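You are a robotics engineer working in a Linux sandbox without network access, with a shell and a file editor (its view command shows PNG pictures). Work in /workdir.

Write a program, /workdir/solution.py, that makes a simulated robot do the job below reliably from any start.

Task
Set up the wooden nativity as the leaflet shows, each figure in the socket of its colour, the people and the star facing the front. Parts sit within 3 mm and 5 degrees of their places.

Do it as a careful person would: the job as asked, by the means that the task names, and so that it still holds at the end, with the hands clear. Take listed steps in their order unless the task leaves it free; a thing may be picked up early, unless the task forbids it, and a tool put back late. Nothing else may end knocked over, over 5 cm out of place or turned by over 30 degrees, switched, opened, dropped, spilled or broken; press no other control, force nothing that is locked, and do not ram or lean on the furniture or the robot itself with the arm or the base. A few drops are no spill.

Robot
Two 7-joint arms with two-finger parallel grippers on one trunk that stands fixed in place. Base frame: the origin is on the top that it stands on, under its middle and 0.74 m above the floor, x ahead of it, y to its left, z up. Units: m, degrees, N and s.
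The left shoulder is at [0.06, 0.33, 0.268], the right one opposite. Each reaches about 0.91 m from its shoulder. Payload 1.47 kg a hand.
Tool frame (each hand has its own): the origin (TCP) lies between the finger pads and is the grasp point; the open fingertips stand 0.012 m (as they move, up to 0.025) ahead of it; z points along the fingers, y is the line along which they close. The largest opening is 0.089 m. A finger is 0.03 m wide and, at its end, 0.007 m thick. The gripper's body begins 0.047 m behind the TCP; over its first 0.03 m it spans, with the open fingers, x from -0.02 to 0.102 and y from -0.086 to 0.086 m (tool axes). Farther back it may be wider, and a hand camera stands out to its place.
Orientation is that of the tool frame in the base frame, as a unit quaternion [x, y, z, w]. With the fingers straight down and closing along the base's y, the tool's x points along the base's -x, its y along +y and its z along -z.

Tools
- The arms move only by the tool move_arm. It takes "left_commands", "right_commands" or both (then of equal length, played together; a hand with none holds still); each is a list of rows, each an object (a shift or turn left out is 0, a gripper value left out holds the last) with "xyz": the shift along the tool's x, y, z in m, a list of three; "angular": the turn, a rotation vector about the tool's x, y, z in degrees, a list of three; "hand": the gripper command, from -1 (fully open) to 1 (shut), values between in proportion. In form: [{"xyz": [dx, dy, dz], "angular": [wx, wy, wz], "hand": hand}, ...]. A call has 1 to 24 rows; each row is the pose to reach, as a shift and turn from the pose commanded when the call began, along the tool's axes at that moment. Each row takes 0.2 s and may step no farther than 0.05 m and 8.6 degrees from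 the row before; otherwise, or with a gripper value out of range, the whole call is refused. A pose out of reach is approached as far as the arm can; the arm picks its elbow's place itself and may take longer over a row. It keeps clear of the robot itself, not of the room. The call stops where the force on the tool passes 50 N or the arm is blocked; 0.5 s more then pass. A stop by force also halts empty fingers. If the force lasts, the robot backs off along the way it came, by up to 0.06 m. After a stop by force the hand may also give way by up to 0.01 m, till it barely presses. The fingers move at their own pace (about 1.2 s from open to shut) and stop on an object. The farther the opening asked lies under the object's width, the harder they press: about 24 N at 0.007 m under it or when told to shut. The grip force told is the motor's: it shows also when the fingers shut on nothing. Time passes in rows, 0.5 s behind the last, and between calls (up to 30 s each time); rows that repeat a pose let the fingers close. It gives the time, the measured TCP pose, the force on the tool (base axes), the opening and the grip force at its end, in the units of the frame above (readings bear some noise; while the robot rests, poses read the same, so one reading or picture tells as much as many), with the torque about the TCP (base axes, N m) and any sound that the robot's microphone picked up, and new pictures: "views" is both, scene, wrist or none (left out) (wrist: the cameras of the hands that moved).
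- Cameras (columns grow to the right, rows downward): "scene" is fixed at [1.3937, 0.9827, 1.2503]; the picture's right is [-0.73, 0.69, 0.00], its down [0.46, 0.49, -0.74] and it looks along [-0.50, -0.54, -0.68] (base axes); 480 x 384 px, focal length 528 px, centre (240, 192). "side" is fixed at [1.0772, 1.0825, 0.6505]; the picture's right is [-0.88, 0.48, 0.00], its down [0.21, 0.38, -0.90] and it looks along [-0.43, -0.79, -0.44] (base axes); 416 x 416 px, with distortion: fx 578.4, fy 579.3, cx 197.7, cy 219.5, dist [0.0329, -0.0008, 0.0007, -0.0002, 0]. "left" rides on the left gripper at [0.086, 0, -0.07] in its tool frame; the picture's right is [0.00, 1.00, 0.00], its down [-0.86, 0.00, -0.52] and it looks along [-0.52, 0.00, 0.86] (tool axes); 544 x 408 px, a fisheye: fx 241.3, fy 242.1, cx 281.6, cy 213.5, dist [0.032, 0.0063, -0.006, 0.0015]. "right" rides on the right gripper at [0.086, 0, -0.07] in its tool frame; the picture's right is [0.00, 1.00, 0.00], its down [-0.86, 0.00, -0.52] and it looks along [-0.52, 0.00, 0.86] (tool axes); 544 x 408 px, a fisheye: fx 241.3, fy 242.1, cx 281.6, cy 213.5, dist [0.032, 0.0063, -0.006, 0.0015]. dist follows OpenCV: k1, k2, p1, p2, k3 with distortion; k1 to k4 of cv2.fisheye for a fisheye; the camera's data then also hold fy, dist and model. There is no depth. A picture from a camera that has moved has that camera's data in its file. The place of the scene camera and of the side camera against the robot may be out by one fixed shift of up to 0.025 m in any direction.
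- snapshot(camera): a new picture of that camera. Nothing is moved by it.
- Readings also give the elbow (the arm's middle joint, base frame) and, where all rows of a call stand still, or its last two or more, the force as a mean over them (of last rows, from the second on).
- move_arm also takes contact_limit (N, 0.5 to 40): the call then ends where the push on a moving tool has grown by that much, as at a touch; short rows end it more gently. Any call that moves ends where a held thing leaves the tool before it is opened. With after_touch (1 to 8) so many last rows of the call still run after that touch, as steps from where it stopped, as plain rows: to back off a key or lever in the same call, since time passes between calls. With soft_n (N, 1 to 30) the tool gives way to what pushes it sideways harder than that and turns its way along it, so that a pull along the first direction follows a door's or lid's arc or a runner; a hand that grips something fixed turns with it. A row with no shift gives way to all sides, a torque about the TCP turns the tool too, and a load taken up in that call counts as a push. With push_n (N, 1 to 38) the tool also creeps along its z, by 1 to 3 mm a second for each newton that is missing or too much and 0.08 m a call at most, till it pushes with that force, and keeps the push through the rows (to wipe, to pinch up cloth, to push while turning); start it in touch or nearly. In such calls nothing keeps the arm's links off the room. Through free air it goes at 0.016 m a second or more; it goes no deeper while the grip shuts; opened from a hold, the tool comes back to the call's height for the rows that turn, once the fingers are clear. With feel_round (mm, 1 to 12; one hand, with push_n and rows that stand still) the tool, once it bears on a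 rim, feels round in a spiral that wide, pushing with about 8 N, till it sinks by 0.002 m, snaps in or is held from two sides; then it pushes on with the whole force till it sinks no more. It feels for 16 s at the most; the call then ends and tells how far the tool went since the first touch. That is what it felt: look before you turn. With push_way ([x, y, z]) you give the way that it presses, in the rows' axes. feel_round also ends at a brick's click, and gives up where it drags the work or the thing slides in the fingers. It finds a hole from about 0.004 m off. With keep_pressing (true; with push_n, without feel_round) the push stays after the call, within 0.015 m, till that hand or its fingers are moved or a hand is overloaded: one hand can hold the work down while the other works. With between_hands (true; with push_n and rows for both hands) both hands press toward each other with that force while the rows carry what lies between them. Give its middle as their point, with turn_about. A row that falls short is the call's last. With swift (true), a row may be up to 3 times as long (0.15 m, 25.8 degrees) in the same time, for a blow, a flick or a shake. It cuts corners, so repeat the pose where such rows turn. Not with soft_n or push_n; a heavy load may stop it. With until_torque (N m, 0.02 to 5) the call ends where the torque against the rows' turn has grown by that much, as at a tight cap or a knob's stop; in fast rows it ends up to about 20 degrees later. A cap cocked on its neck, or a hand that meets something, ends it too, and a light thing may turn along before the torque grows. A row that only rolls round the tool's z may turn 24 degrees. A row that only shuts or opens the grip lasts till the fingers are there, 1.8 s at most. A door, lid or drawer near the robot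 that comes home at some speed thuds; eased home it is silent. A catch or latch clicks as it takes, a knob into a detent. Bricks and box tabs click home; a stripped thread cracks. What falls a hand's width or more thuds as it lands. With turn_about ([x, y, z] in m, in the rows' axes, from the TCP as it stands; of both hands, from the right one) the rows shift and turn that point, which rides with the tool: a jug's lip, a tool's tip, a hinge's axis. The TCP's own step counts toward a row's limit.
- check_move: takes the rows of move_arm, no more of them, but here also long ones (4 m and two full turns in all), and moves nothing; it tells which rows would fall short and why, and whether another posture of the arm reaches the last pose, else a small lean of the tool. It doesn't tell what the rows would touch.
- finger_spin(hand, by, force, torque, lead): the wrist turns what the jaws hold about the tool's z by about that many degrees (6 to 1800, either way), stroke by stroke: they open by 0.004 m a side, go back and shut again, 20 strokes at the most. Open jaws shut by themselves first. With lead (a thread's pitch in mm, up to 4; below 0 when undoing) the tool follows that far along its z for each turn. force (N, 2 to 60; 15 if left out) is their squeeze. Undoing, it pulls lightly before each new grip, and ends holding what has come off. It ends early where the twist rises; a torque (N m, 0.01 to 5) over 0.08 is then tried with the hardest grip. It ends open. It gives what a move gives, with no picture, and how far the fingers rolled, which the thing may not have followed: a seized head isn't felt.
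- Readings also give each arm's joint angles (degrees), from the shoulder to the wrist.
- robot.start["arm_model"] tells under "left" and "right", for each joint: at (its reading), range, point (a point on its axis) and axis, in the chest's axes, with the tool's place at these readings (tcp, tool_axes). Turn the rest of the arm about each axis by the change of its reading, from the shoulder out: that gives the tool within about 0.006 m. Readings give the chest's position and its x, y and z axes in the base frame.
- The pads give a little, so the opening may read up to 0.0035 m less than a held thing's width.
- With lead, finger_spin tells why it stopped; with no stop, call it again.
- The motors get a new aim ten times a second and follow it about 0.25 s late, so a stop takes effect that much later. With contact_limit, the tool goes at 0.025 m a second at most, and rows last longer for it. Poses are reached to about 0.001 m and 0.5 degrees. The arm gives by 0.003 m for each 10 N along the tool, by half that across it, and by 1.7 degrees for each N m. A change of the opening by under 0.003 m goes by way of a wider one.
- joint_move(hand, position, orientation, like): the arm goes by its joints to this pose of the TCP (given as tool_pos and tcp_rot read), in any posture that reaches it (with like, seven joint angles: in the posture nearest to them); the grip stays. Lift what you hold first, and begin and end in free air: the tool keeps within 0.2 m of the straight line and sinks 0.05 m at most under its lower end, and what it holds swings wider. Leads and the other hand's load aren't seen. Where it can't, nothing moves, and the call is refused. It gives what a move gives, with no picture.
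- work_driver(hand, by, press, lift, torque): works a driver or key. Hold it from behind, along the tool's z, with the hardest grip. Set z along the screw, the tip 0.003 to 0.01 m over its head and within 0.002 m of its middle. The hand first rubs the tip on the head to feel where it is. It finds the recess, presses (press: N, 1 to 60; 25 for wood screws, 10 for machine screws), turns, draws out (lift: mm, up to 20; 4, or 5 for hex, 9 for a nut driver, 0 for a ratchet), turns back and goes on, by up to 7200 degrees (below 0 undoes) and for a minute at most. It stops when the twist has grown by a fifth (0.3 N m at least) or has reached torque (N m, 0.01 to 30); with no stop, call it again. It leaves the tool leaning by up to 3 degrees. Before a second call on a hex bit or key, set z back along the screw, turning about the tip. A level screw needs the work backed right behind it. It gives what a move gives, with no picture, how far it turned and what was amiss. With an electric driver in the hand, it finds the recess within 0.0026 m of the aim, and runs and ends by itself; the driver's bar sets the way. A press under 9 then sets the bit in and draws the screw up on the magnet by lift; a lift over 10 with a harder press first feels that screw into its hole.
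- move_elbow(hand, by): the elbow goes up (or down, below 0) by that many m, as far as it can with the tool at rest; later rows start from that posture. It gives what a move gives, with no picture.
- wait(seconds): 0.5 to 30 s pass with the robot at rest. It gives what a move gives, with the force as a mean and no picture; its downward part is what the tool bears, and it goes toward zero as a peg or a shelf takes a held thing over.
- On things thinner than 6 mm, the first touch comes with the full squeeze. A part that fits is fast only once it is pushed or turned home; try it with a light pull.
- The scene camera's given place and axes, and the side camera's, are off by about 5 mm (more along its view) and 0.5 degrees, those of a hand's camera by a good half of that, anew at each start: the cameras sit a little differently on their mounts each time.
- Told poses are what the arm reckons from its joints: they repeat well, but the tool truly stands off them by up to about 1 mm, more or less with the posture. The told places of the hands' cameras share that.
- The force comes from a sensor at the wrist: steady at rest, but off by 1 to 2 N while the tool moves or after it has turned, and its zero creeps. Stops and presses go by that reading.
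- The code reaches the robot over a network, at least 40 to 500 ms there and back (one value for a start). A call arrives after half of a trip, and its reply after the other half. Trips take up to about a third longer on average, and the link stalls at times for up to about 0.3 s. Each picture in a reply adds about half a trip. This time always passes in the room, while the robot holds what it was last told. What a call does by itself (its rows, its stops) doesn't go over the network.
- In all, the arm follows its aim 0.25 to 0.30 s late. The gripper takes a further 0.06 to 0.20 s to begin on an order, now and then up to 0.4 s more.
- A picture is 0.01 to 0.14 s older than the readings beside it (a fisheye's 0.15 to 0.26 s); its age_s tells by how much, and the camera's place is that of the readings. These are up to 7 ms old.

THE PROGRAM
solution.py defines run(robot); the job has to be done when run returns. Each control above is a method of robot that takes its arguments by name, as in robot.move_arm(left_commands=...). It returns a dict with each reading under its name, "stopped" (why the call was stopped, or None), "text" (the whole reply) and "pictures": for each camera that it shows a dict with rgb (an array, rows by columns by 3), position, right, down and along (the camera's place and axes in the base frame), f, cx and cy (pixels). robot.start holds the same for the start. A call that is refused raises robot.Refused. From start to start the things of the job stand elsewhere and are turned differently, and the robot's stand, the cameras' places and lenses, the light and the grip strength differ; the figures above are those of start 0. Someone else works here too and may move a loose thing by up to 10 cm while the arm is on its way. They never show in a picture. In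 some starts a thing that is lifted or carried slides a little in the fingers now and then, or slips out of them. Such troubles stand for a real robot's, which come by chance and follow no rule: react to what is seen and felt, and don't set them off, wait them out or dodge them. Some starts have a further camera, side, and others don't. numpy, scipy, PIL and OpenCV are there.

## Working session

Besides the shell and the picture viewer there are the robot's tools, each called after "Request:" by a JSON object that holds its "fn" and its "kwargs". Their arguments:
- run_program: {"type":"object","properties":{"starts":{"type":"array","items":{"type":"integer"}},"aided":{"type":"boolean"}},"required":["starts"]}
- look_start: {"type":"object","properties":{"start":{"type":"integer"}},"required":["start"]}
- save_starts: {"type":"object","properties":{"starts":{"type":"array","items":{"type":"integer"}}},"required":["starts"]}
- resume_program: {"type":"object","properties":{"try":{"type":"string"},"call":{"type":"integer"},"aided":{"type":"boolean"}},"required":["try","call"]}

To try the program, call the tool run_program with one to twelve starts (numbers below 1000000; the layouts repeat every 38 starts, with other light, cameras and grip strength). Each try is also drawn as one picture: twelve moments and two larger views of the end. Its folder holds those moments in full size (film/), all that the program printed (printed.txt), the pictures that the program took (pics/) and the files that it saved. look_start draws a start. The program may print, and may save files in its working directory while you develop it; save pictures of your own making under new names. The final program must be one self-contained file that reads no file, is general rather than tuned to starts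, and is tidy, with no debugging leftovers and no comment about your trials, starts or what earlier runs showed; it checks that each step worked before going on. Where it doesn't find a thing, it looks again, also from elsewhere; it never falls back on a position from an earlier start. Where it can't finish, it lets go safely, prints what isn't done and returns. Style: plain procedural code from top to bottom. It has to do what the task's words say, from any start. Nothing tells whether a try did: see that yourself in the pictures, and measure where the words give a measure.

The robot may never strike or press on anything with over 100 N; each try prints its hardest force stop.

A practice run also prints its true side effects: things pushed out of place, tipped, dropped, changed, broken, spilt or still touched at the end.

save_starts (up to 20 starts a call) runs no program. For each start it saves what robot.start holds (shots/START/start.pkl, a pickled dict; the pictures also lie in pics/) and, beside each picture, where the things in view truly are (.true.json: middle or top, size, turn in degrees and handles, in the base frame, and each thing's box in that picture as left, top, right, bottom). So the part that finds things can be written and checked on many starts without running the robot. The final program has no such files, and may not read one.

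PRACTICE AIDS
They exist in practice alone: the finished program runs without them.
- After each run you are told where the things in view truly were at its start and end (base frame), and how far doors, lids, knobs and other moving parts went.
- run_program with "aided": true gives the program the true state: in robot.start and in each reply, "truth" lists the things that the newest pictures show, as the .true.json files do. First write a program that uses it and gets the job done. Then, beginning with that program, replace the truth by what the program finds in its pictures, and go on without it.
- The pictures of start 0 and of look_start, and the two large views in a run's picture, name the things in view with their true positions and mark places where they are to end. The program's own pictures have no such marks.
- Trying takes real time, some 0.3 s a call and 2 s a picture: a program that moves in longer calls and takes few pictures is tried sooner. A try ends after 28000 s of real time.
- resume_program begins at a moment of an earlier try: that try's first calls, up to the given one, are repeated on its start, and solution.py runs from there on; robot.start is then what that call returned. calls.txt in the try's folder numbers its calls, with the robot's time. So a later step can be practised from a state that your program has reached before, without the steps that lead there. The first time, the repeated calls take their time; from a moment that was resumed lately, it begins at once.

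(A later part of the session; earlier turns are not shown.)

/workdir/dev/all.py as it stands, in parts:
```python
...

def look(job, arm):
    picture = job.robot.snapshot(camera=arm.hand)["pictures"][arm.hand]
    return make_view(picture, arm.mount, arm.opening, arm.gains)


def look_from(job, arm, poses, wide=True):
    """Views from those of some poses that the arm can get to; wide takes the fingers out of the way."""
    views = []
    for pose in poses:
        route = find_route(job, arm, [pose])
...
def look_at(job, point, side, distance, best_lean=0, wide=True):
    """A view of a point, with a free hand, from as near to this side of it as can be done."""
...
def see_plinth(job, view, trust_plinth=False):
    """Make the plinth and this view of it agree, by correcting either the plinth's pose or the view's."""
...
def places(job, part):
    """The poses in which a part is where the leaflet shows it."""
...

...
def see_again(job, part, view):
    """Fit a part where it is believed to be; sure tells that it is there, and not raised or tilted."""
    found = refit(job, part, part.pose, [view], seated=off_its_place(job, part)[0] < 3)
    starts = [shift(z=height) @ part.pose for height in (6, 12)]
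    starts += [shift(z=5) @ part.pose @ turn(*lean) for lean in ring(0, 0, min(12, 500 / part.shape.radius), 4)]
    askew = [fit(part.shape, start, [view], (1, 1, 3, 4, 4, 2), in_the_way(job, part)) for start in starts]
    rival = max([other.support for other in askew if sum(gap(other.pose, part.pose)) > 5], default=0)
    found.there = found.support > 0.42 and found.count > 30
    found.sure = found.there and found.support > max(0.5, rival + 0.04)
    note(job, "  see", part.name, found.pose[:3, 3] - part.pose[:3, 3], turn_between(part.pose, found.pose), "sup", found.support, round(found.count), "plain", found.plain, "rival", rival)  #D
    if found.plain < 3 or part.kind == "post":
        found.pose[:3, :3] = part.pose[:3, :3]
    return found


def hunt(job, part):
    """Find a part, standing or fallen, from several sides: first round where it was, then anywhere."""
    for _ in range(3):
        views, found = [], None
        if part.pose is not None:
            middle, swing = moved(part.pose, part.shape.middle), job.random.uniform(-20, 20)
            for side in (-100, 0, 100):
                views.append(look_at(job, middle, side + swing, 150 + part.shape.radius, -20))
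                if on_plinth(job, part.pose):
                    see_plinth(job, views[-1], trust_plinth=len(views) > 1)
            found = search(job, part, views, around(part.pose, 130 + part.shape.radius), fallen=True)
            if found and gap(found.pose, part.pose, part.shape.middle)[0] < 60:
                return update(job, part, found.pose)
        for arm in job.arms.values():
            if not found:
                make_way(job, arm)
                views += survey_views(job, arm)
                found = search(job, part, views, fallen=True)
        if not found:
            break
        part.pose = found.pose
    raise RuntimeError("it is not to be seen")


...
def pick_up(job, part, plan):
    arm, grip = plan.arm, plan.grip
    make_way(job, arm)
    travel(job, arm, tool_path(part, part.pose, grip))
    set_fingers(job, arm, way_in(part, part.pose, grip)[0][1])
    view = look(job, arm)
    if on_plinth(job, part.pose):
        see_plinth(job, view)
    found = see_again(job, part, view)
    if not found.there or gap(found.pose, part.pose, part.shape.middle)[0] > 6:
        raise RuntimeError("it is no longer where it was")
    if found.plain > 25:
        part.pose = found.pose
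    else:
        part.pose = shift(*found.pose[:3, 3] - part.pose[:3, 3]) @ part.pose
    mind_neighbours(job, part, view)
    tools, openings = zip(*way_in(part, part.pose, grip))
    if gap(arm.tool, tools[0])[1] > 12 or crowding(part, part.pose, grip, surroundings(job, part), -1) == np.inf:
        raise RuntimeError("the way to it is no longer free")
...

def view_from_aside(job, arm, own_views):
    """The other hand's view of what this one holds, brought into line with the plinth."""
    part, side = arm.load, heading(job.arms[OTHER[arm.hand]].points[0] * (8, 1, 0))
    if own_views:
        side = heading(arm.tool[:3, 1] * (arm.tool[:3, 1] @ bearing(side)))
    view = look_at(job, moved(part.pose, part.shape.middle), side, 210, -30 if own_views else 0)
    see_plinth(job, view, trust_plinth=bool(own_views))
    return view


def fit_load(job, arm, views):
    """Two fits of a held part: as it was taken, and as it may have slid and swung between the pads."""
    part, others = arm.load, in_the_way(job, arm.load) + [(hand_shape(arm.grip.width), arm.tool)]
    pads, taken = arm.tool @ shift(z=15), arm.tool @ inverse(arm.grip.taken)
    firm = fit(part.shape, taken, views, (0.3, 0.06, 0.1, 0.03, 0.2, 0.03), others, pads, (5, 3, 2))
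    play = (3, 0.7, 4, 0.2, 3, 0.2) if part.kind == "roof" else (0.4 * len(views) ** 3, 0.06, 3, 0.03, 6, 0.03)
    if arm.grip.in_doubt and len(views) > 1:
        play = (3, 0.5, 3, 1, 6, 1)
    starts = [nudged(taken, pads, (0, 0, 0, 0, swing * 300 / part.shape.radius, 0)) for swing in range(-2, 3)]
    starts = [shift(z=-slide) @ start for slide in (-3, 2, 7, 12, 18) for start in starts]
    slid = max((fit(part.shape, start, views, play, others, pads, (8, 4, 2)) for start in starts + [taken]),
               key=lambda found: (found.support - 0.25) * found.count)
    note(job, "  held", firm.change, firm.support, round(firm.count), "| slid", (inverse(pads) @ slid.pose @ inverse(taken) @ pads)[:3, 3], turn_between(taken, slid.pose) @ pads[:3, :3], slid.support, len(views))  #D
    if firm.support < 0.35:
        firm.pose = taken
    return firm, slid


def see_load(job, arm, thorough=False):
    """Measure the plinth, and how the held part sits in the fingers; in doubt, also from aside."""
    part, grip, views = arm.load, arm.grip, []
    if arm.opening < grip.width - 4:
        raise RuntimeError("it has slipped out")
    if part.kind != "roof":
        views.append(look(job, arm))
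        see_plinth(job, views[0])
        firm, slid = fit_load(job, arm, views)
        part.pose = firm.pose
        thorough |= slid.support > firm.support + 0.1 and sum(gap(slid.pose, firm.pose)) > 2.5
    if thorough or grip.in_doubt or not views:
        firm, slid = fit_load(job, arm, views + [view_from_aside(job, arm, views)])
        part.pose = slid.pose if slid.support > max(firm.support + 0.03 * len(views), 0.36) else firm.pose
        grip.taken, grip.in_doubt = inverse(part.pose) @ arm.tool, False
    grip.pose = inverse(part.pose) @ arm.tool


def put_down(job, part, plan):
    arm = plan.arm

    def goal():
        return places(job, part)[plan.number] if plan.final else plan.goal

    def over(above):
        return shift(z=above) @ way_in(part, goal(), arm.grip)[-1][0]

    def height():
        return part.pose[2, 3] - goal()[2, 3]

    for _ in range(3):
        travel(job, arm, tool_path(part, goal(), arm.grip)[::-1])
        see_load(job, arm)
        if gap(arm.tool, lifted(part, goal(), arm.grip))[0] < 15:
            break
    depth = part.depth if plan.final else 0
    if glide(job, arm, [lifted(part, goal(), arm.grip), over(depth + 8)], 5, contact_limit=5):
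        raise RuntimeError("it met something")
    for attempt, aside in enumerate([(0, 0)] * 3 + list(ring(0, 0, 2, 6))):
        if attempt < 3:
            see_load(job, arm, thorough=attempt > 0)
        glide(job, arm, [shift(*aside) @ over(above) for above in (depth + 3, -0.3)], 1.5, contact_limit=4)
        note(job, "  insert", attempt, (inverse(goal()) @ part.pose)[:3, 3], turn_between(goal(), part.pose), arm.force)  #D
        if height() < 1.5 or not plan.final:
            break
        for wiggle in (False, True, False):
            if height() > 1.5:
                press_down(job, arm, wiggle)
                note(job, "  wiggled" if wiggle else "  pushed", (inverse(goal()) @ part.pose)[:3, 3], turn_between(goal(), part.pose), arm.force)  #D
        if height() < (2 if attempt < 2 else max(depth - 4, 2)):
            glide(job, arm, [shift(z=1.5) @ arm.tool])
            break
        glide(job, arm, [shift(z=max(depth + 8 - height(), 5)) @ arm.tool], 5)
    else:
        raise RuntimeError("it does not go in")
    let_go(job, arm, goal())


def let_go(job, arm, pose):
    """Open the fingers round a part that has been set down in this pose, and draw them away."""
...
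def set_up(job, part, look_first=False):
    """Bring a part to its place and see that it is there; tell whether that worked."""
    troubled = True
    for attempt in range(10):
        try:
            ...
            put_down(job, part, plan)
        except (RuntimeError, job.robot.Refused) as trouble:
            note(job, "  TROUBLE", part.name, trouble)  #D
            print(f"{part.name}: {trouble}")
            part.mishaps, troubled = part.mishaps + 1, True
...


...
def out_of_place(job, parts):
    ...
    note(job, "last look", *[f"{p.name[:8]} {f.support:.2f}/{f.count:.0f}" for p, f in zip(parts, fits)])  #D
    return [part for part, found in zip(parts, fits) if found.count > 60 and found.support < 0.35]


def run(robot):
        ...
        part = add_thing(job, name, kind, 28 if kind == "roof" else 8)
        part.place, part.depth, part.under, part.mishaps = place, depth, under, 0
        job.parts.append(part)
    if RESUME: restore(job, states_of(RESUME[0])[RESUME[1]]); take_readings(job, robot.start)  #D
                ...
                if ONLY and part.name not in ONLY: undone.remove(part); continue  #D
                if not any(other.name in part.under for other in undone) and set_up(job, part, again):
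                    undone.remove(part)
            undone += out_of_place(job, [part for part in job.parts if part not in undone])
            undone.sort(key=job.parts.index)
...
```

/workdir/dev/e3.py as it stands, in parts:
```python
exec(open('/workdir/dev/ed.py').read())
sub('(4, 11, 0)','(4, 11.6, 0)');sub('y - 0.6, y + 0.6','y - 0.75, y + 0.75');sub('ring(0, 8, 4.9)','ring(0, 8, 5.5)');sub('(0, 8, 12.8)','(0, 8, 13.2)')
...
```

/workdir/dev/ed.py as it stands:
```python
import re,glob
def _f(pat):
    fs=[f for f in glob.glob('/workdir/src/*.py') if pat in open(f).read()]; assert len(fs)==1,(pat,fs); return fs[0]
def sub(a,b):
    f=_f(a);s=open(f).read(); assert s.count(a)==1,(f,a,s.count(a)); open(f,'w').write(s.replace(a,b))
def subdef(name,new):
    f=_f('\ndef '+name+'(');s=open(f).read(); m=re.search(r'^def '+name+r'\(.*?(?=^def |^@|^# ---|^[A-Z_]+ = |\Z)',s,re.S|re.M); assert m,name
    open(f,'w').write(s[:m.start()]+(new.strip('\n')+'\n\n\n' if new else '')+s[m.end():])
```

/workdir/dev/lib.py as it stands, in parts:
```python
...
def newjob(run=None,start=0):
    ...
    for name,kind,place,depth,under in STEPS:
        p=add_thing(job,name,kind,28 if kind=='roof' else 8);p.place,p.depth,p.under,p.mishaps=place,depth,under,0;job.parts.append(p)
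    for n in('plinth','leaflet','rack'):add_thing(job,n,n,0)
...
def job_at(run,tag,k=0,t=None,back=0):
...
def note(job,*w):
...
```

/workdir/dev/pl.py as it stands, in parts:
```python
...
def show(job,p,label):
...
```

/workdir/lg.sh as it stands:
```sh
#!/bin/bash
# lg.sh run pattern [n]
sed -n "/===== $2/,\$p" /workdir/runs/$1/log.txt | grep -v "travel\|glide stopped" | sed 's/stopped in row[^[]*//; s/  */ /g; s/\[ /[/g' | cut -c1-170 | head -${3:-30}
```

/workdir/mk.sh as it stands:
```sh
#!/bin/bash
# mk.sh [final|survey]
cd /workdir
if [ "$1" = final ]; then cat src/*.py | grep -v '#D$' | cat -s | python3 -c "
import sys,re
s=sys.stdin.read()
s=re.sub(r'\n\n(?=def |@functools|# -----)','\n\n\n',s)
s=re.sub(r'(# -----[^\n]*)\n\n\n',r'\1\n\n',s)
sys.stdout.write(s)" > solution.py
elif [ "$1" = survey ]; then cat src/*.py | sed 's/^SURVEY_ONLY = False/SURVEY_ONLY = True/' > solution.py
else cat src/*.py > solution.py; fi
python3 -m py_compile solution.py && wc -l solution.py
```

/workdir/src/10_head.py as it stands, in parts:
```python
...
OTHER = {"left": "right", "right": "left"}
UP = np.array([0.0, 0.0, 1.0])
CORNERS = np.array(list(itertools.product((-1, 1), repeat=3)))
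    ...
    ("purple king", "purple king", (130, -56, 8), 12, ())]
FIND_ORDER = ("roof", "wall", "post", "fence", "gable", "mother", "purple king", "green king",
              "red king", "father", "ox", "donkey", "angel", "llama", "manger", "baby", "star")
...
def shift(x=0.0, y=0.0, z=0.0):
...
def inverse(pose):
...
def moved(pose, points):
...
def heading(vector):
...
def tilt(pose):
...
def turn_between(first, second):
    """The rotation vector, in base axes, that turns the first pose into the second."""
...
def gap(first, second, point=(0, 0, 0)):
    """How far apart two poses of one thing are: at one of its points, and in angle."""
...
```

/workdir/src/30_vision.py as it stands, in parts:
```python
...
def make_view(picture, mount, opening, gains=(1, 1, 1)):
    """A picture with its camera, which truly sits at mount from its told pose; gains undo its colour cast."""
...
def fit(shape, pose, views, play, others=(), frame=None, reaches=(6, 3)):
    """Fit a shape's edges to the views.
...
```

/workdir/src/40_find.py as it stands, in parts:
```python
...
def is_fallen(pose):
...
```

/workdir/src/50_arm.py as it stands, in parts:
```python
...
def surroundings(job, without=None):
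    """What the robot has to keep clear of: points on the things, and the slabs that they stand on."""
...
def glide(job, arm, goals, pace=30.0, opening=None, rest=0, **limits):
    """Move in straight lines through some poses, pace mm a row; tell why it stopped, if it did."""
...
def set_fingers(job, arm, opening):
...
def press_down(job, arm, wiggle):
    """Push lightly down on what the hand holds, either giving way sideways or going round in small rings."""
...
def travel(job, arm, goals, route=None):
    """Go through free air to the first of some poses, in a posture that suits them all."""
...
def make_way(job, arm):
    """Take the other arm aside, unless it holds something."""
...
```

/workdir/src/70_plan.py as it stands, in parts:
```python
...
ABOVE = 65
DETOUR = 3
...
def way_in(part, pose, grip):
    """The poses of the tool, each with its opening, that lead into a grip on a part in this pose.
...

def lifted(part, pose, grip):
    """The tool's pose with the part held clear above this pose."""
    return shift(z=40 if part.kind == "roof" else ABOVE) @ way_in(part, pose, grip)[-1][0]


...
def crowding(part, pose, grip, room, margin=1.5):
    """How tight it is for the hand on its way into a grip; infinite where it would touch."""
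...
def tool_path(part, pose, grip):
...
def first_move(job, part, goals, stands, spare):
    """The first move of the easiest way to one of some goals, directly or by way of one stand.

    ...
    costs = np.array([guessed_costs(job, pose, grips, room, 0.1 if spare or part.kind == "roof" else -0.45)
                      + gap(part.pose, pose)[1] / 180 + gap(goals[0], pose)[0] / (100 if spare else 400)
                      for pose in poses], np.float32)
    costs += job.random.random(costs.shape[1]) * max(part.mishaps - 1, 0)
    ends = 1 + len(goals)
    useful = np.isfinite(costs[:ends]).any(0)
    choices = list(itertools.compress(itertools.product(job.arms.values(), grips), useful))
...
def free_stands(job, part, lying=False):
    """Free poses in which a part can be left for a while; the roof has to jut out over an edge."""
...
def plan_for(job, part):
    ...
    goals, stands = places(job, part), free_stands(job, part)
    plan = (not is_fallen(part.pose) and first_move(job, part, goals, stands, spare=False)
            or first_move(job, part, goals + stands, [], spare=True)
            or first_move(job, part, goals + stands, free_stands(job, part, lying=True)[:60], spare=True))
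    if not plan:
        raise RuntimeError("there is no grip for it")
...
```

```bash
cd /workdir && cp -r src /tmp/src_before_020 && cat > /tmp/e1.py <<'EOF'
exec(open('/workdir/dev/ed.py').read())
subdef('view_from_aside','''
def views_from_aside(job, arm, own_views):
    """The other hand's view, if it can get one, of what this one holds."""
    part, side = arm.load, job.arms[OTHER[arm.hand]].points[0] * (8, 1, 0)
    distance, lean = (175, -30) if own_views else (210, 0)
    if own_views:
        side = max(CORNERS * (0.7, 1, 0) @ arm.tool[:3, :3].T, key=side.dot)
    try:
        views = [look_at(job, moved(part.pose, part.shape.middle), heading(side), distance, lean)]
    except RuntimeError:
        views = []
    make_way(job, arm)
    for view in views:
        see_plinth(job, view, trust_plinth=bool(own_views))
    return views
''')
sub('''    slid = max((fit(part.shape, start, views, play, others, pads, (8, 4, 2)) for start in starts + [taken]),
               key=lambda found: (found.support - 0.25) * found.count)
''','''    fits = [fit(part.shape, start, views, play, others, pads, (8, 4, 2)) for start in starts + [taken]]
    for found in fits:
        found.merit = found.support - 0.012 * min(gap(found.pose, taken)[1], 12)
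    slid = max(fits, key=lambda found: (found.merit - 0.2) * found.count)
''')
subdef('see_load','''
def see_load(job, arm, thorough=False):
    """Measure the plinth, and how the held part sits in the fingers; in doubt, also from aside."""
    part, grip, views = arm.load, arm.grip, []
    if arm.opening < grip.width - 4:
        raise RuntimeError("it has slipped out")
    if part.kind != "roof":
        views.append(look(job, arm))
        see_plinth(job, views[0])
        firm, slid = fit_load(job, arm, views)
        grip.pose = inverse(firm.pose) @ arm.tool
        thorough |= slid.support > firm.support + 0.15 and sum(gap(slid.pose, firm.pose)) > 2.5
    if thorough or grip.in_doubt or not views:
        firm, slid = fit_load(job, arm, views + views_from_aside(job, arm, views))
        has_slid = slid.support > 0.36 and slid.merit > firm.support + (0.03 if views else -0.03)
        grip.pose = grip.taken = inverse((slid if has_slid else firm).pose) @ arm.tool
        grip.in_doubt = False
    part.pose = arm.tool @ inverse(grip.pose)
''')
subdef('put_down','''
def put_down(job, part, plan):
    arm, depth = plan.arm, part.depth * plan.final

    def goal():
        return places(job, part)[plan.number] if plan.final else plan.goal

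    def over(above):
        return shift(z=above) @ way_in(part, goal(), arm.grip)[-1][0]

    def height():
        return part.pose[2, 3] - goal()[2, 3]

    def line_up(above, thorough=False):
        see_load(job, arm, thorough)
        distance, angle = gap(arm.tool, over(above))
        if angle > 4 and crowding(part, goal(), arm.grip, surroundings(job, part), -1) == np.inf:
            raise RuntimeError("it has turned too far in the fingers")
        return distance + angle

    for _ in range(3):
        travel(job, arm, tool_path(part, goal(), arm.grip)[::-1])
        if line_up(lift_of(part)) < 20:
            break
    if glide(job, arm, [over(lift_of(part)), over(depth + 8)], 5, contact_limit=5) and height() > depth + 20:
        raise RuntimeError("it met something")
    for attempt, aside in enumerate((0, 0, 3.5, -3.5)):
        if attempt < 2 and line_up(depth + 8, thorough=attempt > 0) > 6:
            glide(job, arm, [shift(z=10) @ arm.tool, over(depth + 15)], 3, contact_limit=5)
        aim = shift(*aside * np.cross(arm.tool[:3, 1], UP))
        glide(job, arm, [aim @ over(depth + 3), aim @ over(-0.3)], 1.5, contact_limit=4)
        note(job, "  insert", attempt, (inverse(goal()) @ part.pose)[:3, 3], turn_between(goal(), part.pose), arm.force)  #D
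        if height() < 1.5 or not plan.final:
            break
        for wiggle in (False, True, False):
            if height() > 1.5:
                press_down(job, arm, wiggle)
                note(job, "  wiggled" if wiggle else "  pushed", (inverse(goal()) @ part.pose)[:3, 3], turn_between(goal(), part.pose), arm.force)  #D
        if height() < min(5, depth / 2.4):
            part.in_doubt = abs(height()) > 1.5
            glide(job, arm, [shift(z=1.5) @ arm.tool])
            break
        glide(job, arm, [shift(z=max(depth + 8 - height(), 5)) @ arm.tool], 5)
    else:
        raise RuntimeError("it does not go in")
    let_go(job, arm, goal())
''')
sub('''def lifted(part, pose, grip):
    """The tool's pose with the part held clear above this pose."""
    return shift(z=40 if part.kind == "roof" else ABOVE) @ way_in(part, pose, grip)[-1][0]
''','''def lift_of(part):
    return 40 if part.kind == "roof" else ABOVE


def lifted(part, pose, grip):
    """The tool's pose with the part held clear above this pose."""
    return shift(z=lift_of(part)) @ way_in(part, pose, grip)[-1][0]
''')
sub('''    for arm in job.arms.values():
        if arm.tool[2, 3] < 120:
''','''    for arm in job.arms.values():
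        if arm.load:
            set_fingers(job, arm, 0)
        if arm.tool[2, 3] < 120:
''')
sub('''    found.sure = found.there and found.support > max(0.5, rival + 0.04)
''','''    found.sure = found.there and found.support > max(0.45, rival + (0.04 if part.in_doubt else -0.12))
''')
sub('''    if not found.there or gap(found.pose, part.pose, part.shape.middle)[0] > 6:
''','''    if not (found.there if part.mishaps else found.sure) or gap(found.pose, part.pose, part.shape.middle)[0] > 6:
''')
sub('''        part.place, part.depth, part.under, part.mishaps = place, depth, under, 0
''','''        part.place, part.depth, part.under, part.mishaps, part.in_doubt = place, depth, under, 0, False
''')
sub('''found.count > 60 and found.support < 0.35]''','''found.count > 60 and found.support < 0.37]''')
sub('''                if not any(other.name in part.under for other in undone) and set_up(job, part, again):
''','''                has_to_wait = part.name in ON_TOP and part is not undone[0]
                if not has_to_wait and set_up(job, part, again):
''')
sub('''[part for part in job.parts if part not in undone])''','''[part for part in job.parts if part not in undone and part.name not in INDOORS])''')
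sub('''FIND_ORDER = (''','''ON_TOP = ("baby", "roof", "gable", "star")
INDOORS = ("manger", "baby", "mother", "father", "wall")
FIND_ORDER = (''')
sub('''        except (RuntimeError, job.robot.Refused) as trouble:
            note(job, "  TROUBLE", part.name, trouble)  #D
''','''        except Exception as trouble:
            note(job, "  TROUBLE", part.name, trouble)  #D
            if not isinstance(trouble, (RuntimeError, job.robot.Refused)): import traceback; print(traceback.format_exc())  #D
''')
sub('''                      + gap(part.pose, pose)[1] / 180 + gap(goals[0], pose)[0] / (100 if spare else 400)
                      for pose in poses], np.float32)
    costs += job.random.random(costs.shape[1]) * max(part.mishaps - 1, 0)
    ends = 1 + len(goals)
''','''                      + gap(part.pose, pose)[1] / 180 + gap(goals[0], pose)[0] / 400 for pose in poses], np.float32)
    costs += job.random.random(costs.shape[1]) * max(part.mishaps - 1, 0)
    ends = 1 + len(goals)
    costs[1:ends] += [[DETOUR * (gap(goal, goals[0])[0] > 1)] for goal in goals]
''')
sub('''    plan = (not is_fallen(part.pose) and first_move(job, part, goals, stands, spare=False)
            or first_move(job, part, goals + stands, [], spare=True)
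            or first_move(job, part, goals + stands, free_stands(job, part, lying=True)[:60], spare=True))
''','''    if is_fallen(part.pose):
        plan = (first_move(job, part, goals + stands, [], spare=True)
                or first_move(job, part, goals + stands, free_stands(job, part, lying=True)[:60], spare=True))
    else:
        plan = first_move(job, part, goals, stands, spare=False) or first_move(job, part, goals, stands, spare=True)
''')
EOF
python3 /tmp/e1.py && sed -i 's/p.place,p.depth,p.under,p.mishaps=place,depth,under,0;/p.place,p.depth,p.under,p.mishaps,p.in_doubt=place,depth,under,0,False;/' dev/lib.py && ./mk.sh && cat dev/pl.py | head -50; cat dev/sv.py | head -40; cat sm.py
```

```text
2038 solution.py
exec(open('/workdir/dev/lib.py').read())
def show(job,p,label):
    t=time.time()
    try:
        q=plan_for(job,p);g=q.grip;a,b=p.pose@g.pose,q.goal@g.pose
        s=f"{q.arm.hand} {'final' if q.final else 'via tilt %.0f'%tilt(q.goal)} w{g.width} c{g.cost:.1f} lean {180-tilt(a):.0f}->{180-tilt(b):.0f} tip {moved(g.pose,(0,0,fingertip(g.width))).round(1)} n{job.info[0]} tot {job.info[1]:.1f}"
    except RuntimeError as e: s=str(e)
    print(label,p.name,s,f"{time.time()-t:.0f}s",flush=True)
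if sys.argv[1]=='real':
    job,views,res=svload('015_start52');p=job.things['manger'];p.pose=search(job,p,views,around(p.pose,60),True).pose;show(job,p,'52')
    r='015_start46';job=job_at(r,'search left post',t=627.4);views=[views_at(r,job,t) for t in(600.1,606.6)];p=job.things['left post'];p.pose=search(job,p,views,around(p.pose,150),True).pose;show(job,p,'46')
else:
  for n in sys.argv[1:]:
    job=job_at('015_start43','===== '+n);p=job.things[n]
    for lab,R in (('side',turn(x=90)@turn(z=90*(n in('manger','baby')))),('upside',turn(x=180)))[:1+(n in('manger','baby'))]:
      for spot,yaw in(((680,100,0),30),((380,420,0),200)):
        A=R@shift(*-p.shape.middle);p.pose=shift(*spot)@turn(z=yaw)@shift(z=-moved(A,p.shape.solid)[...,2].min())@A;show(job,p,lab)
exec(open('/workdir/dev/lib.py').read())
# sv.py RUN... : replay the survey from recorded pictures
def replay(run):
    s=int(run.split('start')[1]);st=pickle.load(open(f'/workdir/runs/{run}/first.pkl','rb'))
    job=newjob(None,0);job.arms={h:make_arm(st,h) for h in HANDS};take_readings(job,st)
    pics={h:[loadpic(f) for c,hh,f in sorted(runpics(run))[:26] if hh==h] for h in HANDS}
    def look_from(job,arm,poses):
        out=[]
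        for T in poses:
            C=T@CAMERA;p=min(pics[arm.hand],key=lambda p:np.linalg.norm(np.array(p['position'])*1000-C[:3,3])+100*np.linalg.norm(p['along']-C[:3,2]))
            out.append(make_view(p,arm.mount,88.8,arm.gains))
        return out
    G=globals();G['look_from']=look_from;G['make_way']=lambda *a:None
    res={}
    def spy(job,thing,views,*a,**k):
        f=search0(job,thing,views,*a,**k);res[thing.name]=(f,job.last);job.views=views;return f
    G['search']=spy;t=time.time();survey0(job);tr=truth_of(s);line=f"{run} {time.time()-t:.0f}s pl {gap(job.things['plinth'].pose,tr['plinth'][0])[0]:.1f}"
    for p in job.parts:
        f,l=res[p.name];d=min([gap(l.pose,T)[0] for T in tr.get(p.kind,[])] or [0])
        if not f or d>3.5 or l.support<.48: line+=f" | {p.name}{'' if f else ' NONE'} d{d:.0f} s{l.support:.2f} c{l.colour:.1f}"
    print(line,flush=True)
    pickle.dump(({n:t.pose for n,t in job.things.items()},[(v.picture,v.pose,[a.gains for a in job.arms.values()]) for v in job.views],{n:(l.pose,l.support,l.colour,l.count,l.plain) for n,(f,l) in res.items()}),open(f'/workdir/dev/sv_{run}.pkl','wb'))
search0=search
for r in sys.argv[1:]:
    try: replay(r)
    except RuntimeError as e: print(r,e)
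#!/usr/bin/env python3
# sm.py RUN: one line per part
import sys,glob,re
for d in sorted(glob.glob(f'/workdir/runs/{sys.argv[1]}*')):
    out=[];last=None
    for l in open(d+'/log.txt',errors='ignore'):
        w=l.split()
        if len(w)<2: continue
        if w[1]=='=====':
            n=' '.join(w[2:-1])
            out.append(f'| {n}:' if n!=last else '/');last=n
        elif w[1] in('insert','pushed','wiggled'): out.append(w[1][0]+'%.0f'%float(re.findall(r'\[([^\]]*)\]',l)[0].split()[2]))
        elif w[1]=='plan' and w[3].startswith('VIA'): out.append('via')
        elif w[1]=='TROUBLE': out.append(f'!!{w[0]} '+' '.join(w[2:])[len(last)+1:][:50]+'!!')
        elif w[1]=='search' and last: out.append('S')
        elif w[1]=='held' and w[-1]=='2': out.append('H2')
        elif w[1]=='neighbour': out.append('N')
        elif w[1]=='off' and float(w[-2])<20: out.append('(%.1f,%.1f)'%(float(w[-2]),float(w[-1])))
    print(d[14:],w[0],' '.join(out).replace(' / ','/'));print()
```

```bash
cd /workdir && cat > /tmp/e2.py <<'EOF'
exec(open('/workdir/dev/ed.py').read())
sub('''        raise RuntimeError("it met something")
    for attempt''','''        raise RuntimeError("it met something")
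    part.in_doubt = False
    for attempt''')
EOF
python3 /tmp/e2.py && ./mk.sh && (timeout 500 python3 dev/sv.py 017_start68 017_start90 016_start120 015_start52 > /tmp/sv.txt 2>&1 &) ; timeout 300 python3 dev/pl.py real; cat > /tmp/p3.py <<'EOF'
exec(open('/workdir/dev/pl.py').read().split("if sys.argv")[0])
for r in ('017_start59','017_start67','017_start68'):
    for n in ('llama','roof'):
        try: job=job_at(r,'===== '+n)
        except IndexError: print(r,n,'none'); continue
        show(job,job.things[n],r)
EOF
timeout 250 python3 /tmp/p3.py; sleep 30; cat /tmp/sv.txt
```

```text
2039 solution.py
52 manger left via tilt 90 w38 c0.0 lean 1->0 tip [-2.  0. 22.] n379 tot 14.7 2s
46 left post right final w6 c4.0 lean 37->30 tip [ -1.8   0.  105. ] n875 tot 12.3 9s
017_start59 llama left final w14 c0.5 lean 0->0 tip [ 4.  0. 38.] n36 tot 7.9 0s
017_start59 roof right final w6 c0.0 lean 90->90 tip [-82.   0.   3.] n64 tot 20.1 1s
017_start67 llama left final w14 c0.5 lean 0->0 tip [ 4.  0. 38.] n9 tot 5.9 0s
017_start67 roof right final w6 c5.9 lean 90->90 tip [-98.  31.   3.] n566 tot 25.3 4s
017_start68 llama left final w14 c0.5 lean 0->0 tip [ 4. -0. 38.] n3 tot 5.6 0s
017_start68 roof right via tilt 0 w6 c1.7 lean 90->90 tip [-86.3   1.4   3. ] n248 tot 40.6 2s
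017_start68 49s pl 0.9
```

```bash
cd /workdir && cat > /tmp/e2.py <<'EOF'
exec(open('/workdir/dev/ed.py').read())
sub('''def look(job, arm):
''','''def look(job, arm):
    if "truth" in job.robot.start:  #D
        reply = job.robot.snapshot(camera=arm.hand)  #D
        for load in [a.load for a in job.arms.values() if a.load]:  #D
            for t in reply["truth"]:  #D
                if "centre" in t and load.kind.split()[0] in t["name"] and np.linalg.norm(np.array(t["centre"]) * 1000 - moved(load.pose, load.shape.middle)) < 45:  #D
                    note(job, "  truth", (np.array(t["centre"]) * 1000 - moved(load.pose, load.shape.middle)), t.get("tilt"), tilt(load.pose), t["yaw"], heading(load.pose[:3, 0]))  #D
        return make_view(reply["pictures"][arm.hand], arm.mount, arm.opening, arm.gains)  #D
''')
EOF
python3 /tmp/e2.py && ./mk.sh; sleep 100; cat /tmp/sv.txt
```

```text
2046 solution.py
017_start68 49s pl 0.9
017_start90 53s pl 0.5
```

Request:
{"fn": "run_program", "kwargs": {"starts": [59,67,68,46], "aided": true}}

```text
start 59: the program ran to its end; ended at 1125 s after 565 calls; force stops 0; side effects: none; picture: runs/020_start59/film.png
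truly, at the start (base frame, m): nativity plinth middle [0.513, -0.035, 0.01], turned 90.0 degrees; painted back wall middle [0.423, -0.359, 0.057], turned 84.0 degrees; little fence middle [0.468, -0.414, 0.036], turned 84.0 degrees; stable post middle [0.437, -0.471, 0.066], turned 84.0 degrees; little fence middle [0.478, -0.314, 0.036], turned 84.0 degrees; stable post middle [0.458, -0.252, 0.066], turned 84.0 degrees; straw roof middle [0.609, -0.377, 0.031], turned 84.0 degrees; flowered gable middle [0.52, -0.399, 0.035], turned 84.0 degrees; gilt star middle [0.532, -0.269, 0.03], turned 84.0 degrees; mother figure middle [0.513, 0.27, 0.042], turned 90.0 degrees; father figure middle [0.441, 0.344, 0.042], turned 160.0 degrees; angel figure middle [0.452, 0.195, 0.042], turned 90.0 degrees; red king figure middle [0.497, 0.36, 0.042], turned -97.0 degrees; green king figure middle [0.453, 0.27, 0.042], turned 90.0 degrees; purple king figure middle [0.513, 0.195, 0.042], turned 90.0 degrees; llama figure middle [0.573, 0.347, 0.044], turned 90.0 degrees
truly, at the end (base frame, m): nativity plinth middle [0.514, -0.034, 0.01], turned 90.0 degrees; painted back wall middle [0.435, -0.034, 0.057], turned 90.0 degrees; little fence middle [0.436, 0.087, 0.036], turned 90.0 degrees; stable post middle [0.506, 0.038, 0.066], turned 70.0 degrees; little fence middle [0.435, -0.155, 0.036], turned 90.0 degrees; stable post middle [0.506, -0.106, 0.066], turned 82.0 degrees; straw roof middle [0.474, -0.034, 0.109], turned 90.0 degrees; flowered gable middle [0.506, -0.034, 0.139], turned 90.0 degrees; gilt star middle [0.506, -0.033, 0.176], turned 90.0 degrees; mother figure middle [0.473, -0.075, 0.042], turned 90.0 degrees; father figure middle [0.474, 0.007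, 0.042], turned 91.0 degrees; angel figure middle [0.568, -0.083, 0.042], turned 90.0 degrees; red king figure middle [0.57, 0.006, 0.042], turned 89.0 degrees; green king figure middle [0.57, 0.05, 0.042], turned 90.0 degrees; purple king figure middle [0.569, 0.096, 0.042], turned 89.0 degrees; llama figure middle [0.569, -0.151, 0.044], turned 90.0 degrees
The nativity is set up.

start 67: the program ran to its end; ended at 1167 s after 668 calls; force stops 0; side effects: none; picture: runs/020_start67/film.png
truly, at the start (base frame, m): nativity plinth middle [0.546, 0.018, 0.01], turned -176.0 degrees; painted back wall middle [0.431, -0.255, 0.057], turned 90.0 degrees; little fence middle [0.481, -0.305, 0.036], turned 90.0 degrees; stable post middle [0.455, -0.365, 0.066], turned 90.0 degrees; little fence middle [0.481, -0.205, 0.036], turned 90.0 degrees; stable post middle [0.455, -0.145, 0.066], turned 90.0 degrees; straw roof middle [0.618, -0.255, 0.031], turned 90.0 degrees; flowered gable middle [0.483, -0.472, 0.027], turned 15.0 degrees; gilt star middle [0.531, -0.155, 0.03], turned 90.0 degrees; mother figure middle [0.513, 0.37, 0.042], turned 90.0 degrees; father figure middle [0.453, 0.445, 0.042], turned 90.0 degrees; angel figure middle [0.452, 0.295, 0.042], turned 90.0 degrees; red king figure middle [0.513, 0.445, 0.042], turned 90.0 degrees; green king figure middle [0.453, 0.37, 0.042], turned 90.0 degrees; purple king figure middle [0.513, 0.295, 0.042], turned 90.0 degrees; llama figure middle [0.573, 0.447, 0.044], turned 90.0 degrees
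truly, at the end (base frame, m): nativity plinth middle [0.545, 0.018, 0.01], turned -176.0 degrees; painted back wall middle [0.55, -0.06, 0.057], turned -176.0 degrees; little fence middle [0.671, -0.052, 0.036], turned 4.0 degrees; stable post middle [0.618, 0.015, 0.066], turned 100.0 degrees; little fence middle [0.429, -0.067, 0.036], turned 4.0 degrees; stable post middle [0.475, 0.006, 0.066], turned 104.0 degrees; straw roof middle [0.548, -0.023, 0.109], turned -176.0 degrees; flowered gable middle [0.546, 0.011, 0.139], turned -176.0 degrees; gilt star middle [0.547, 0.012, 0.176], turned 4.0 degrees; mother figure middle [0.589, -0.02, 0.042], turned -175.0 degrees; father figure middle [0.508, -0.024, 0.042], turned -177.0 degrees; angel figure middle [0.589, 0.076, 0.042], turned -176.0 degrees; red king figure middle [0.502, 0.071, 0.042], turned -176.0 degrees; green king figure middle [0.457, 0.068, 0.042], turned -177.0 degrees; purple king figure middle [0.412, 0.065, 0.042], turned -176.0 degrees; llama figure middle [0.659, 0.081, 0.044], turned -176.0 degrees
roof: the fingers met something
roof: it found no way there; nothing moved
star: the arm was stopped: stopped (right hand): the held thing left the tool; the commanded pose is now the measured one
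star: it is no longer where it was
The nativity is set up.

start 68: the program ran to its end; ended at 1290 s after 635 calls; force stops 0; side effects: none; picture: runs/020_start68/film.png
truly, at the start (base frame, m): nativity plinth middle [0.557, -0.101, 0.01], turned 1.0 degrees; painted back wall middle [0.434, -0.354, 0.057], turned 89.0 degrees; little fence middle [0.483, -0.405, 0.036], turned 89.0 degrees; stable post middle [0.456, -0.465, 0.066], turned 89.0 degrees; little fence middle [0.486, -0.305, 0.036], turned 89.0 degrees; stable post middle [0.461, -0.245, 0.066], turned 89.0 degrees; straw roof middle [0.621, -0.358, 0.031], turned 89.0 degrees; flowered gable middle [0.355, -0.341, 0.027], turned -92.0 degrees; gilt star middle [0.537, -0.257, 0.03], turned 89.0 degrees; mother figure middle [0.513, 0.27, 0.042], turned 90.0 degrees; father figure middle [0.453, 0.345, 0.042], turned 90.0 degrees; angel figure middle [0.452, 0.195, 0.042], turned 90.0 degrees; red king figure middle [0.513, 0.345, 0.042], turned 90.0 degrees; green king figure middle [0.453, 0.27, 0.042], turned 90.0 degrees; purple king figure middle [0.513, 0.195, 0.042], turned 90.0 degrees; llama figure middle [0.573, 0.347, 0.044], turned 90.0 degrees
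truly, at the end (base frame, m): nativity plinth middle [0.557, -0.101, 0.01], turned 1.0 degrees; painted back wall middle [0.555, -0.023, 0.057], turned 1.0 degrees; little fence middle [0.677, -0.02, 0.036], turned -179.0 degrees; stable post middle [0.485, -0.095, 0.066], turned 75.0 degrees; little fence middle [0.435, -0.026, 0.036], turned 1.0 degrees; stable post middle [0.629, -0.091, 0.066], turned 75.0 degrees; straw roof middle [0.557, -0.059, 0.109], turned 1.0 degrees; flowered gable middle [0.558, -0.093, 0.139], turned 1.0 degrees; gilt star middle [0.557, -0.092, 0.176], turned 1.0 degrees; mother figure middle [0.515, -0.062, 0.042], turned 2.0 degrees; father figure middle [0.598, -0.06, 0.042], turned 1.0 degrees; angel figure middle [0.511, -0.158, 0.042], turned 2.0 degrees; red king figure middle [0.599, -0.156, 0.042], turned 1.0 degrees; green king figure middle [0.643, -0.154, 0.042], turned 1.0 degrees; purple king figure middle [0.689, -0.153, 0.042], turned 2.0 degrees; llama figure middle [0.442, -0.16, 0.044], turned 1.0 degrees
manger: it is no longer where it was
The nativity is set up.

start 46: the program ran to its end; ended at 1207 s after 667 calls; force stops 0; side effects: none; picture: runs/020_start46/film.png
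truly, at the start (base frame, m): nativity plinth middle [0.54, -0.075, 0.01], turned -168.0 degrees; painted back wall middle [0.425, -0.35, 0.057], turned 87.0 degrees; little fence middle [0.472, -0.403, 0.036], turned 87.0 degrees; stable post middle [0.443, -0.461, 0.066], turned 87.0 degrees; little fence middle [0.478, -0.303, 0.036], turned 87.0 degrees; stable post middle [0.455, -0.242, 0.066], turned 87.0 degrees; straw roof middle [0.612, -0.361, 0.031], turned 87.0 degrees; flowered gable middle [0.33, -0.552, 0.027], turned 8.0 degrees; gilt star middle [0.53, -0.256, 0.03], turned 87.0 degrees; mother figure middle [0.513, 0.27, 0.042], turned 90.0 degrees; father figure middle [0.453, 0.345, 0.042], turned 90.0 degrees; angel figure middle [0.452, 0.195, 0.042], turned 90.0 degrees; red king figure middle [0.518, 0.354, 0.042], turned -160.0 degrees; green king figure middle [0.453, 0.27, 0.042], turned 90.0 degrees; purple king figure middle [0.513, 0.195, 0.042], turned 90.0 degrees; llama figure middle [0.573, 0.347, 0.044], turned 90.0 degrees
truly, at the end (base frame, m): nativity plinth middle [0.54, -0.075, 0.01], turned -168.0 degrees; painted back wall middle [0.556, -0.151, 0.057], turned -168.0 degrees; little fence middle [0.437, -0.177, 0.036], turned -168.0 degrees; stable post middle [0.612, -0.068, 0.066], turned 102.0 degrees; little fence middle [0.675, -0.127, 0.036], turned 12.0 degrees; stable post middle [0.472, -0.098, 0.066], turned 75.0 degrees; straw roof middle [0.697, -0.378, 0.008], turned 87.0 degrees; flowered gable middle [0.33, -0.552, 0.027], turned 8.0 degrees; gilt star middle [0.531, -0.256, 0.03], turned 87.0 degrees; mother figure middle [0.588, -0.106, 0.042], turned -168.0 degrees; father figure middle [0.508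, -0.122, 0.042], turned -168.0 degrees; angel figure middle [0.576, -0.011, 0.042], turned -168.0 degrees; red king figure middle [0.489, -0.028, 0.042], turned -169.0 degrees; green king figure middle [0.445, -0.038, 0.042], turned -170.0 degrees; purple king figure middle [0.401, -0.047, 0.042], turned -169.0 degrees; llama figure middle [0.642, 0.004, 0.044], turned -168.0 degrees
roof: it found no way there; nothing moved
roof: it found no way there; nothing moved
roof: there is no grip for it
roof: there is no grip for it
roof: there is no grip for it
green king: the arm was stopped: stopped (right hand): the held thing left the tool; the commanded pose is now the measured one
roof: there is no grip for it
Not done: roof, gable, star
```

```bash
cd /workdir; cat /tmp/sv.txt; ./sm.py 020 | sed 's/| [a-z ]*: i-\?[01]\/([^)]*) \?//g; s/| [a-z ]*: i[0-9]* p-\?[01]\/([^)]*) \?//g'; ./lg.sh 020_start46 "roof 0" 60 | cut -c1-200; grep -n "joint_move" runs/020_start46/calls.txt | grep -i -m3 "refus"
```

```text
017_start68 49s pl 0.9
017_start90 53s pl 0.5
016_start120 89s pl 2.1 | llama d650 s0.42 c0.1
015_start52 61s pl 0.7
020_start46 1203.4 | baby: i5 p5 w0/(1.2,0.7) | wall: H2 i10 p6 w5 p5 H2 i4 p4 w4 p4/(0.6,0.3) | left fence: i12 p11 w11 p10 H2 i0/(0.6,0.3) | right fence: i11 p10 w-1/(0.9,0.4) | roof: !!634.0 it found no way there; nothing moved!!/i18 S S via !!723.1 it found no way there; nothing moved!!/S !!756.3 there is no grip for it!!/S !!778.4 there is no grip for it!!/!!780.8 there is no grip for it!! | llama: i2 p2 w2 p2/(0.5,1.1) !!975.6 the arm was stopped: stopped (right hand): the hel!!/S via H2 i0/S i0/(1.0,16.1) i1/(0.9,1.0) | roof: !!1195.2 there is no grip for it!!

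020_start59 1120.6 | manger: H2 i0/(0.4,0.6) | baby: H2 i5 p-1/(1.2,0.9) | mother: i2 p2 w2 p2/S (1.0,7.7) i-0/(1.7,0.2) | father: i12 p12 w1/(1.2,6.9) i13 p13 w1/(1.0,1.8) | ox: i12 p11 w0/(1.3,1.4) | right fence: i11 p9 w-0/(0.5,0.6) | llama: i11 p10 w-0/(1.0,0.8) 

020_start67 1163.7 | baby: i5 p4 w-0/(1.4,1.4) i1/(1.0,0.5) | ox: i13 p12 w12 p12 H2 i0/(1.3,2.1) | wall: i5 p4 w4 p4/(0.7,0.8) | left post: i12 p12 w0/(0.1,0.1) | roof: !!610.7 the fingers met something!!/!!640.3 it found no way there; nothing moved!!/S via i18/S via i17/S i0/(2.0,2.0) | star: !!926.0 the arm was stopped: stopped (right hand): the hel!!/!!933.0 it is no longer where it was!!/i-0/(0.8,2.6) | llama: i10 p-12/(1.0,1.8) 

020_start68 1286.0 | manger: !!108.2 it is no longer where it was!!/S H2 i1/(0.4,0.5) | baby: i6 p5 w1/(0.7,0.5) | donkey: H2 H2 i2 p1/(1.2,0.4) | left fence: i12 p12 w3 p0/(0.7,0.5) | roof: via i21/S i1/(0.7,0.6) | star: i11 p11 w11 p11 H2 i-0/(0.1,0.9) | red king: via i0/i11 p-0/(0.8,0.6) | green king: via i1/i12 p11 w1/(0.9,0.1) 

 603.8 ===== roof 0
 611.7 see roof [-1.29 0.94 0. ] [-0. -0. -0.31] sup 0.58 311 plain 35.64 rival 0.53
 611.7 off roof 265.98 105.84
 611.7 plan right final 6 [-98. 55.68 3. ] [-0. -1. 0.] [-1. 0. -0.] 386 24.791561 [0. 2.17]
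 620.1 see roof [0.11 1.22 -0. ] [0. -0. 0.14] sup 0.74 182 plain 6.12 rival 0.64
 626.1 shut 12.7 0.61 0.19 [-1.2 -0.6 5.6]
 628.4 scoop 5.9 [-0.3 0.3 -0.9]
 630.6 lifted 5.9 [0.1 0.2 -1. ]
 634.0 TROUBLE roof it found no way there; nothing moved
 634.0 ===== roof 1
 648.4 truth [1.06 -0.24 -0.08] 19 19.11 91.0 90.09
 653.8 plinth [0. 0. 0. 0. 0. 0.] 0.0 0
 653.8 held [0.17 -0.07 0.08 0.01 0.22 0.03] 0.53 228 | slid [0.1 -2.55 2.78] [0.01 -1.02 -0.51] 0.84 1
 661.8 truth [-0.64 -1.28 -0.65] 19 18.92 90.0 89.99
 667.2 plinth [0. 0. 0. 0. 0. 0.] 0.0 0
 667.2 held [-0.45 0.09 -0.05 -0.03 -0.25 -0.04] 0.74 211 | slid [0.75 1.44 0.4 ] [-0.01 -0.09 0.03] 0.78 1
 669.5 insert 0 [-1.04 -4.51 18.18] [0.52 19.33 -0.32] [0.1 0.1 -0.7]
 678.0 see roof [0.03 -0.76 -0. ] [0. 0. 1.66] sup 0.1 314 plain 0.54 rival 0.14
 687.2 free [668.07 -386.42 22.73] 14.63 0.45 33157.45 | standing 0.5 34249.26
 687.2 search roof [663.51 -379.44 0. ] 86.28 0.0 sup 0.5 384.3 col 1.95 plain 9.59
 699.5 free [665.89 -381.34 18.43] 23.2 0.66 59656.8 | standing 0.4 28533.06
 699.5 search roof [665.89 -381.34 18.43] 86.36 23.2 sup 0.66 823.2 col 2.25 plain 67.77
 699.5 off roof 303.84 107.55
 699.5 plan right VIA0 6 [-63. 55.68 3. ] [-0. -1. 0.] [-1. 0. -0.] 199 19.226288 [0. 0.]
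 710.6 see roof [-1.11 0.92 -0.09] [-0.37 -0.35 0.25] sup 0.65 211 plain 20.92 rival 0.54
 716.5 shut 12.4 -0.14 0.11 [-0.9 0.5 3.8]
 718.5 scoop 6.5 [-0.3 0.2 1.6]
 720.9 lifted 5.9 [0.1 0.4 -1.1]
 723.1 TROUBLE roof it found no way there; nothing moved
 723.1 ===== roof 2
 756.3 free [697.21 -379.83 5.7 ] 6.19 0.61 55740.38 | standing 0.51 44443.63
 756.3 search roof [697.21 -379.83 5.7 ] 86.83 6.19 sup 0.61 762.7 col 2.55 plain 49.7
 756.3 off roof 319.8 105.41
 756.3 TROUBLE roof there is no grip for it
 756.3 ===== roof 3
 771.6 free [697.53 -378.72 4.45] 5.64 0.64 63072.34 | standing 0.64 63090.12
 771.6 search roof [697.54 -378.72 4.46] 86.62 5.63 sup 0.64 807.1 col 2.49 plain 64.57
 778.4 see roof [-1.19 0.96 0.32] [0.02 -0.36 0.32] sup 0.72 344 plain 37.06 rival 0.52
 778.4 off roof 317.98 105.31
 778.4 TROUBLE roof there is no grip for it
 778.4 ===== roof 4
 780.8 see roof [-0.46 -1.83 -0.76] [0.02 -0.18 -0. ] sup 0.72 346 plain 36.26 rival 0.58
 780.8 off roof 319.52 105.3
 780.8 TROUBLE roof there is no grip for it
 780.8 ===== llama 0
 780.8 off llama 348.48 102.06
 780.8 plan left final 14 [4. -0. 62.97] [0. 0. -1.] [-1. 0. 0.] 3 4.021214 [0. 0.]
 789.8 see llama [0.42 -0.29 -0. ] [0. 0. 1.07] sup 0.68 154 plain inf rival 0.62
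 795.6 shut 14.0 0.51 0.37 [-0.1 -0.1 0.2]
 798.2 lifted 14.0 [0. 0. -0.2]
 801.7 truth [-0.88 -1.33 -0.85] 0 0.11 -168.0 -167.94
 801.7 plinth [0.77 0.27 -0.78 -0.19 0.09 0.17] 0.77 196
 801.7 held [-0.74 -0.17 -0.01 0.02 -0.35 -0.01] 0.45 112 | slid [-0.51 -0.19 0.61] [0.03 -2.01 -0.01] 0.59 1
 804.9 truth [-0.54 -0.94 -0.96] 0 0.23 -167.0 -167.36
 804.9 plinth [0.12 -0.59 0.11 -0.27 0.14 0. ] 0.78 166
 804.9 held [-0.51 -0.07 0.01 0.01 -0.3 -0.01] 0.51 114 | slid [0.75 -0.06 0.09] [0.01 3.81 -0. ] 0.6 1
 808.8 insert 0 [-0.95 0.45 1.62] [-0.3 -0.37 -0.26] [0.5 -0.8 2.4]
 811.3 pushed [-1.21 0.17 1.7 ] [0. 0.01 -0.38] [-0.6 -0.3 7.7]
 816.6 wiggled [-0.39 -0.32 1.5 ] [0. 0.01 -0.38] [0.8 -1.2 3.5]
 819.0 pushed [-0.53 -0.19 1.5 ] [0.11 0.14 -0.38] [-1. 0.1 7.9]
```

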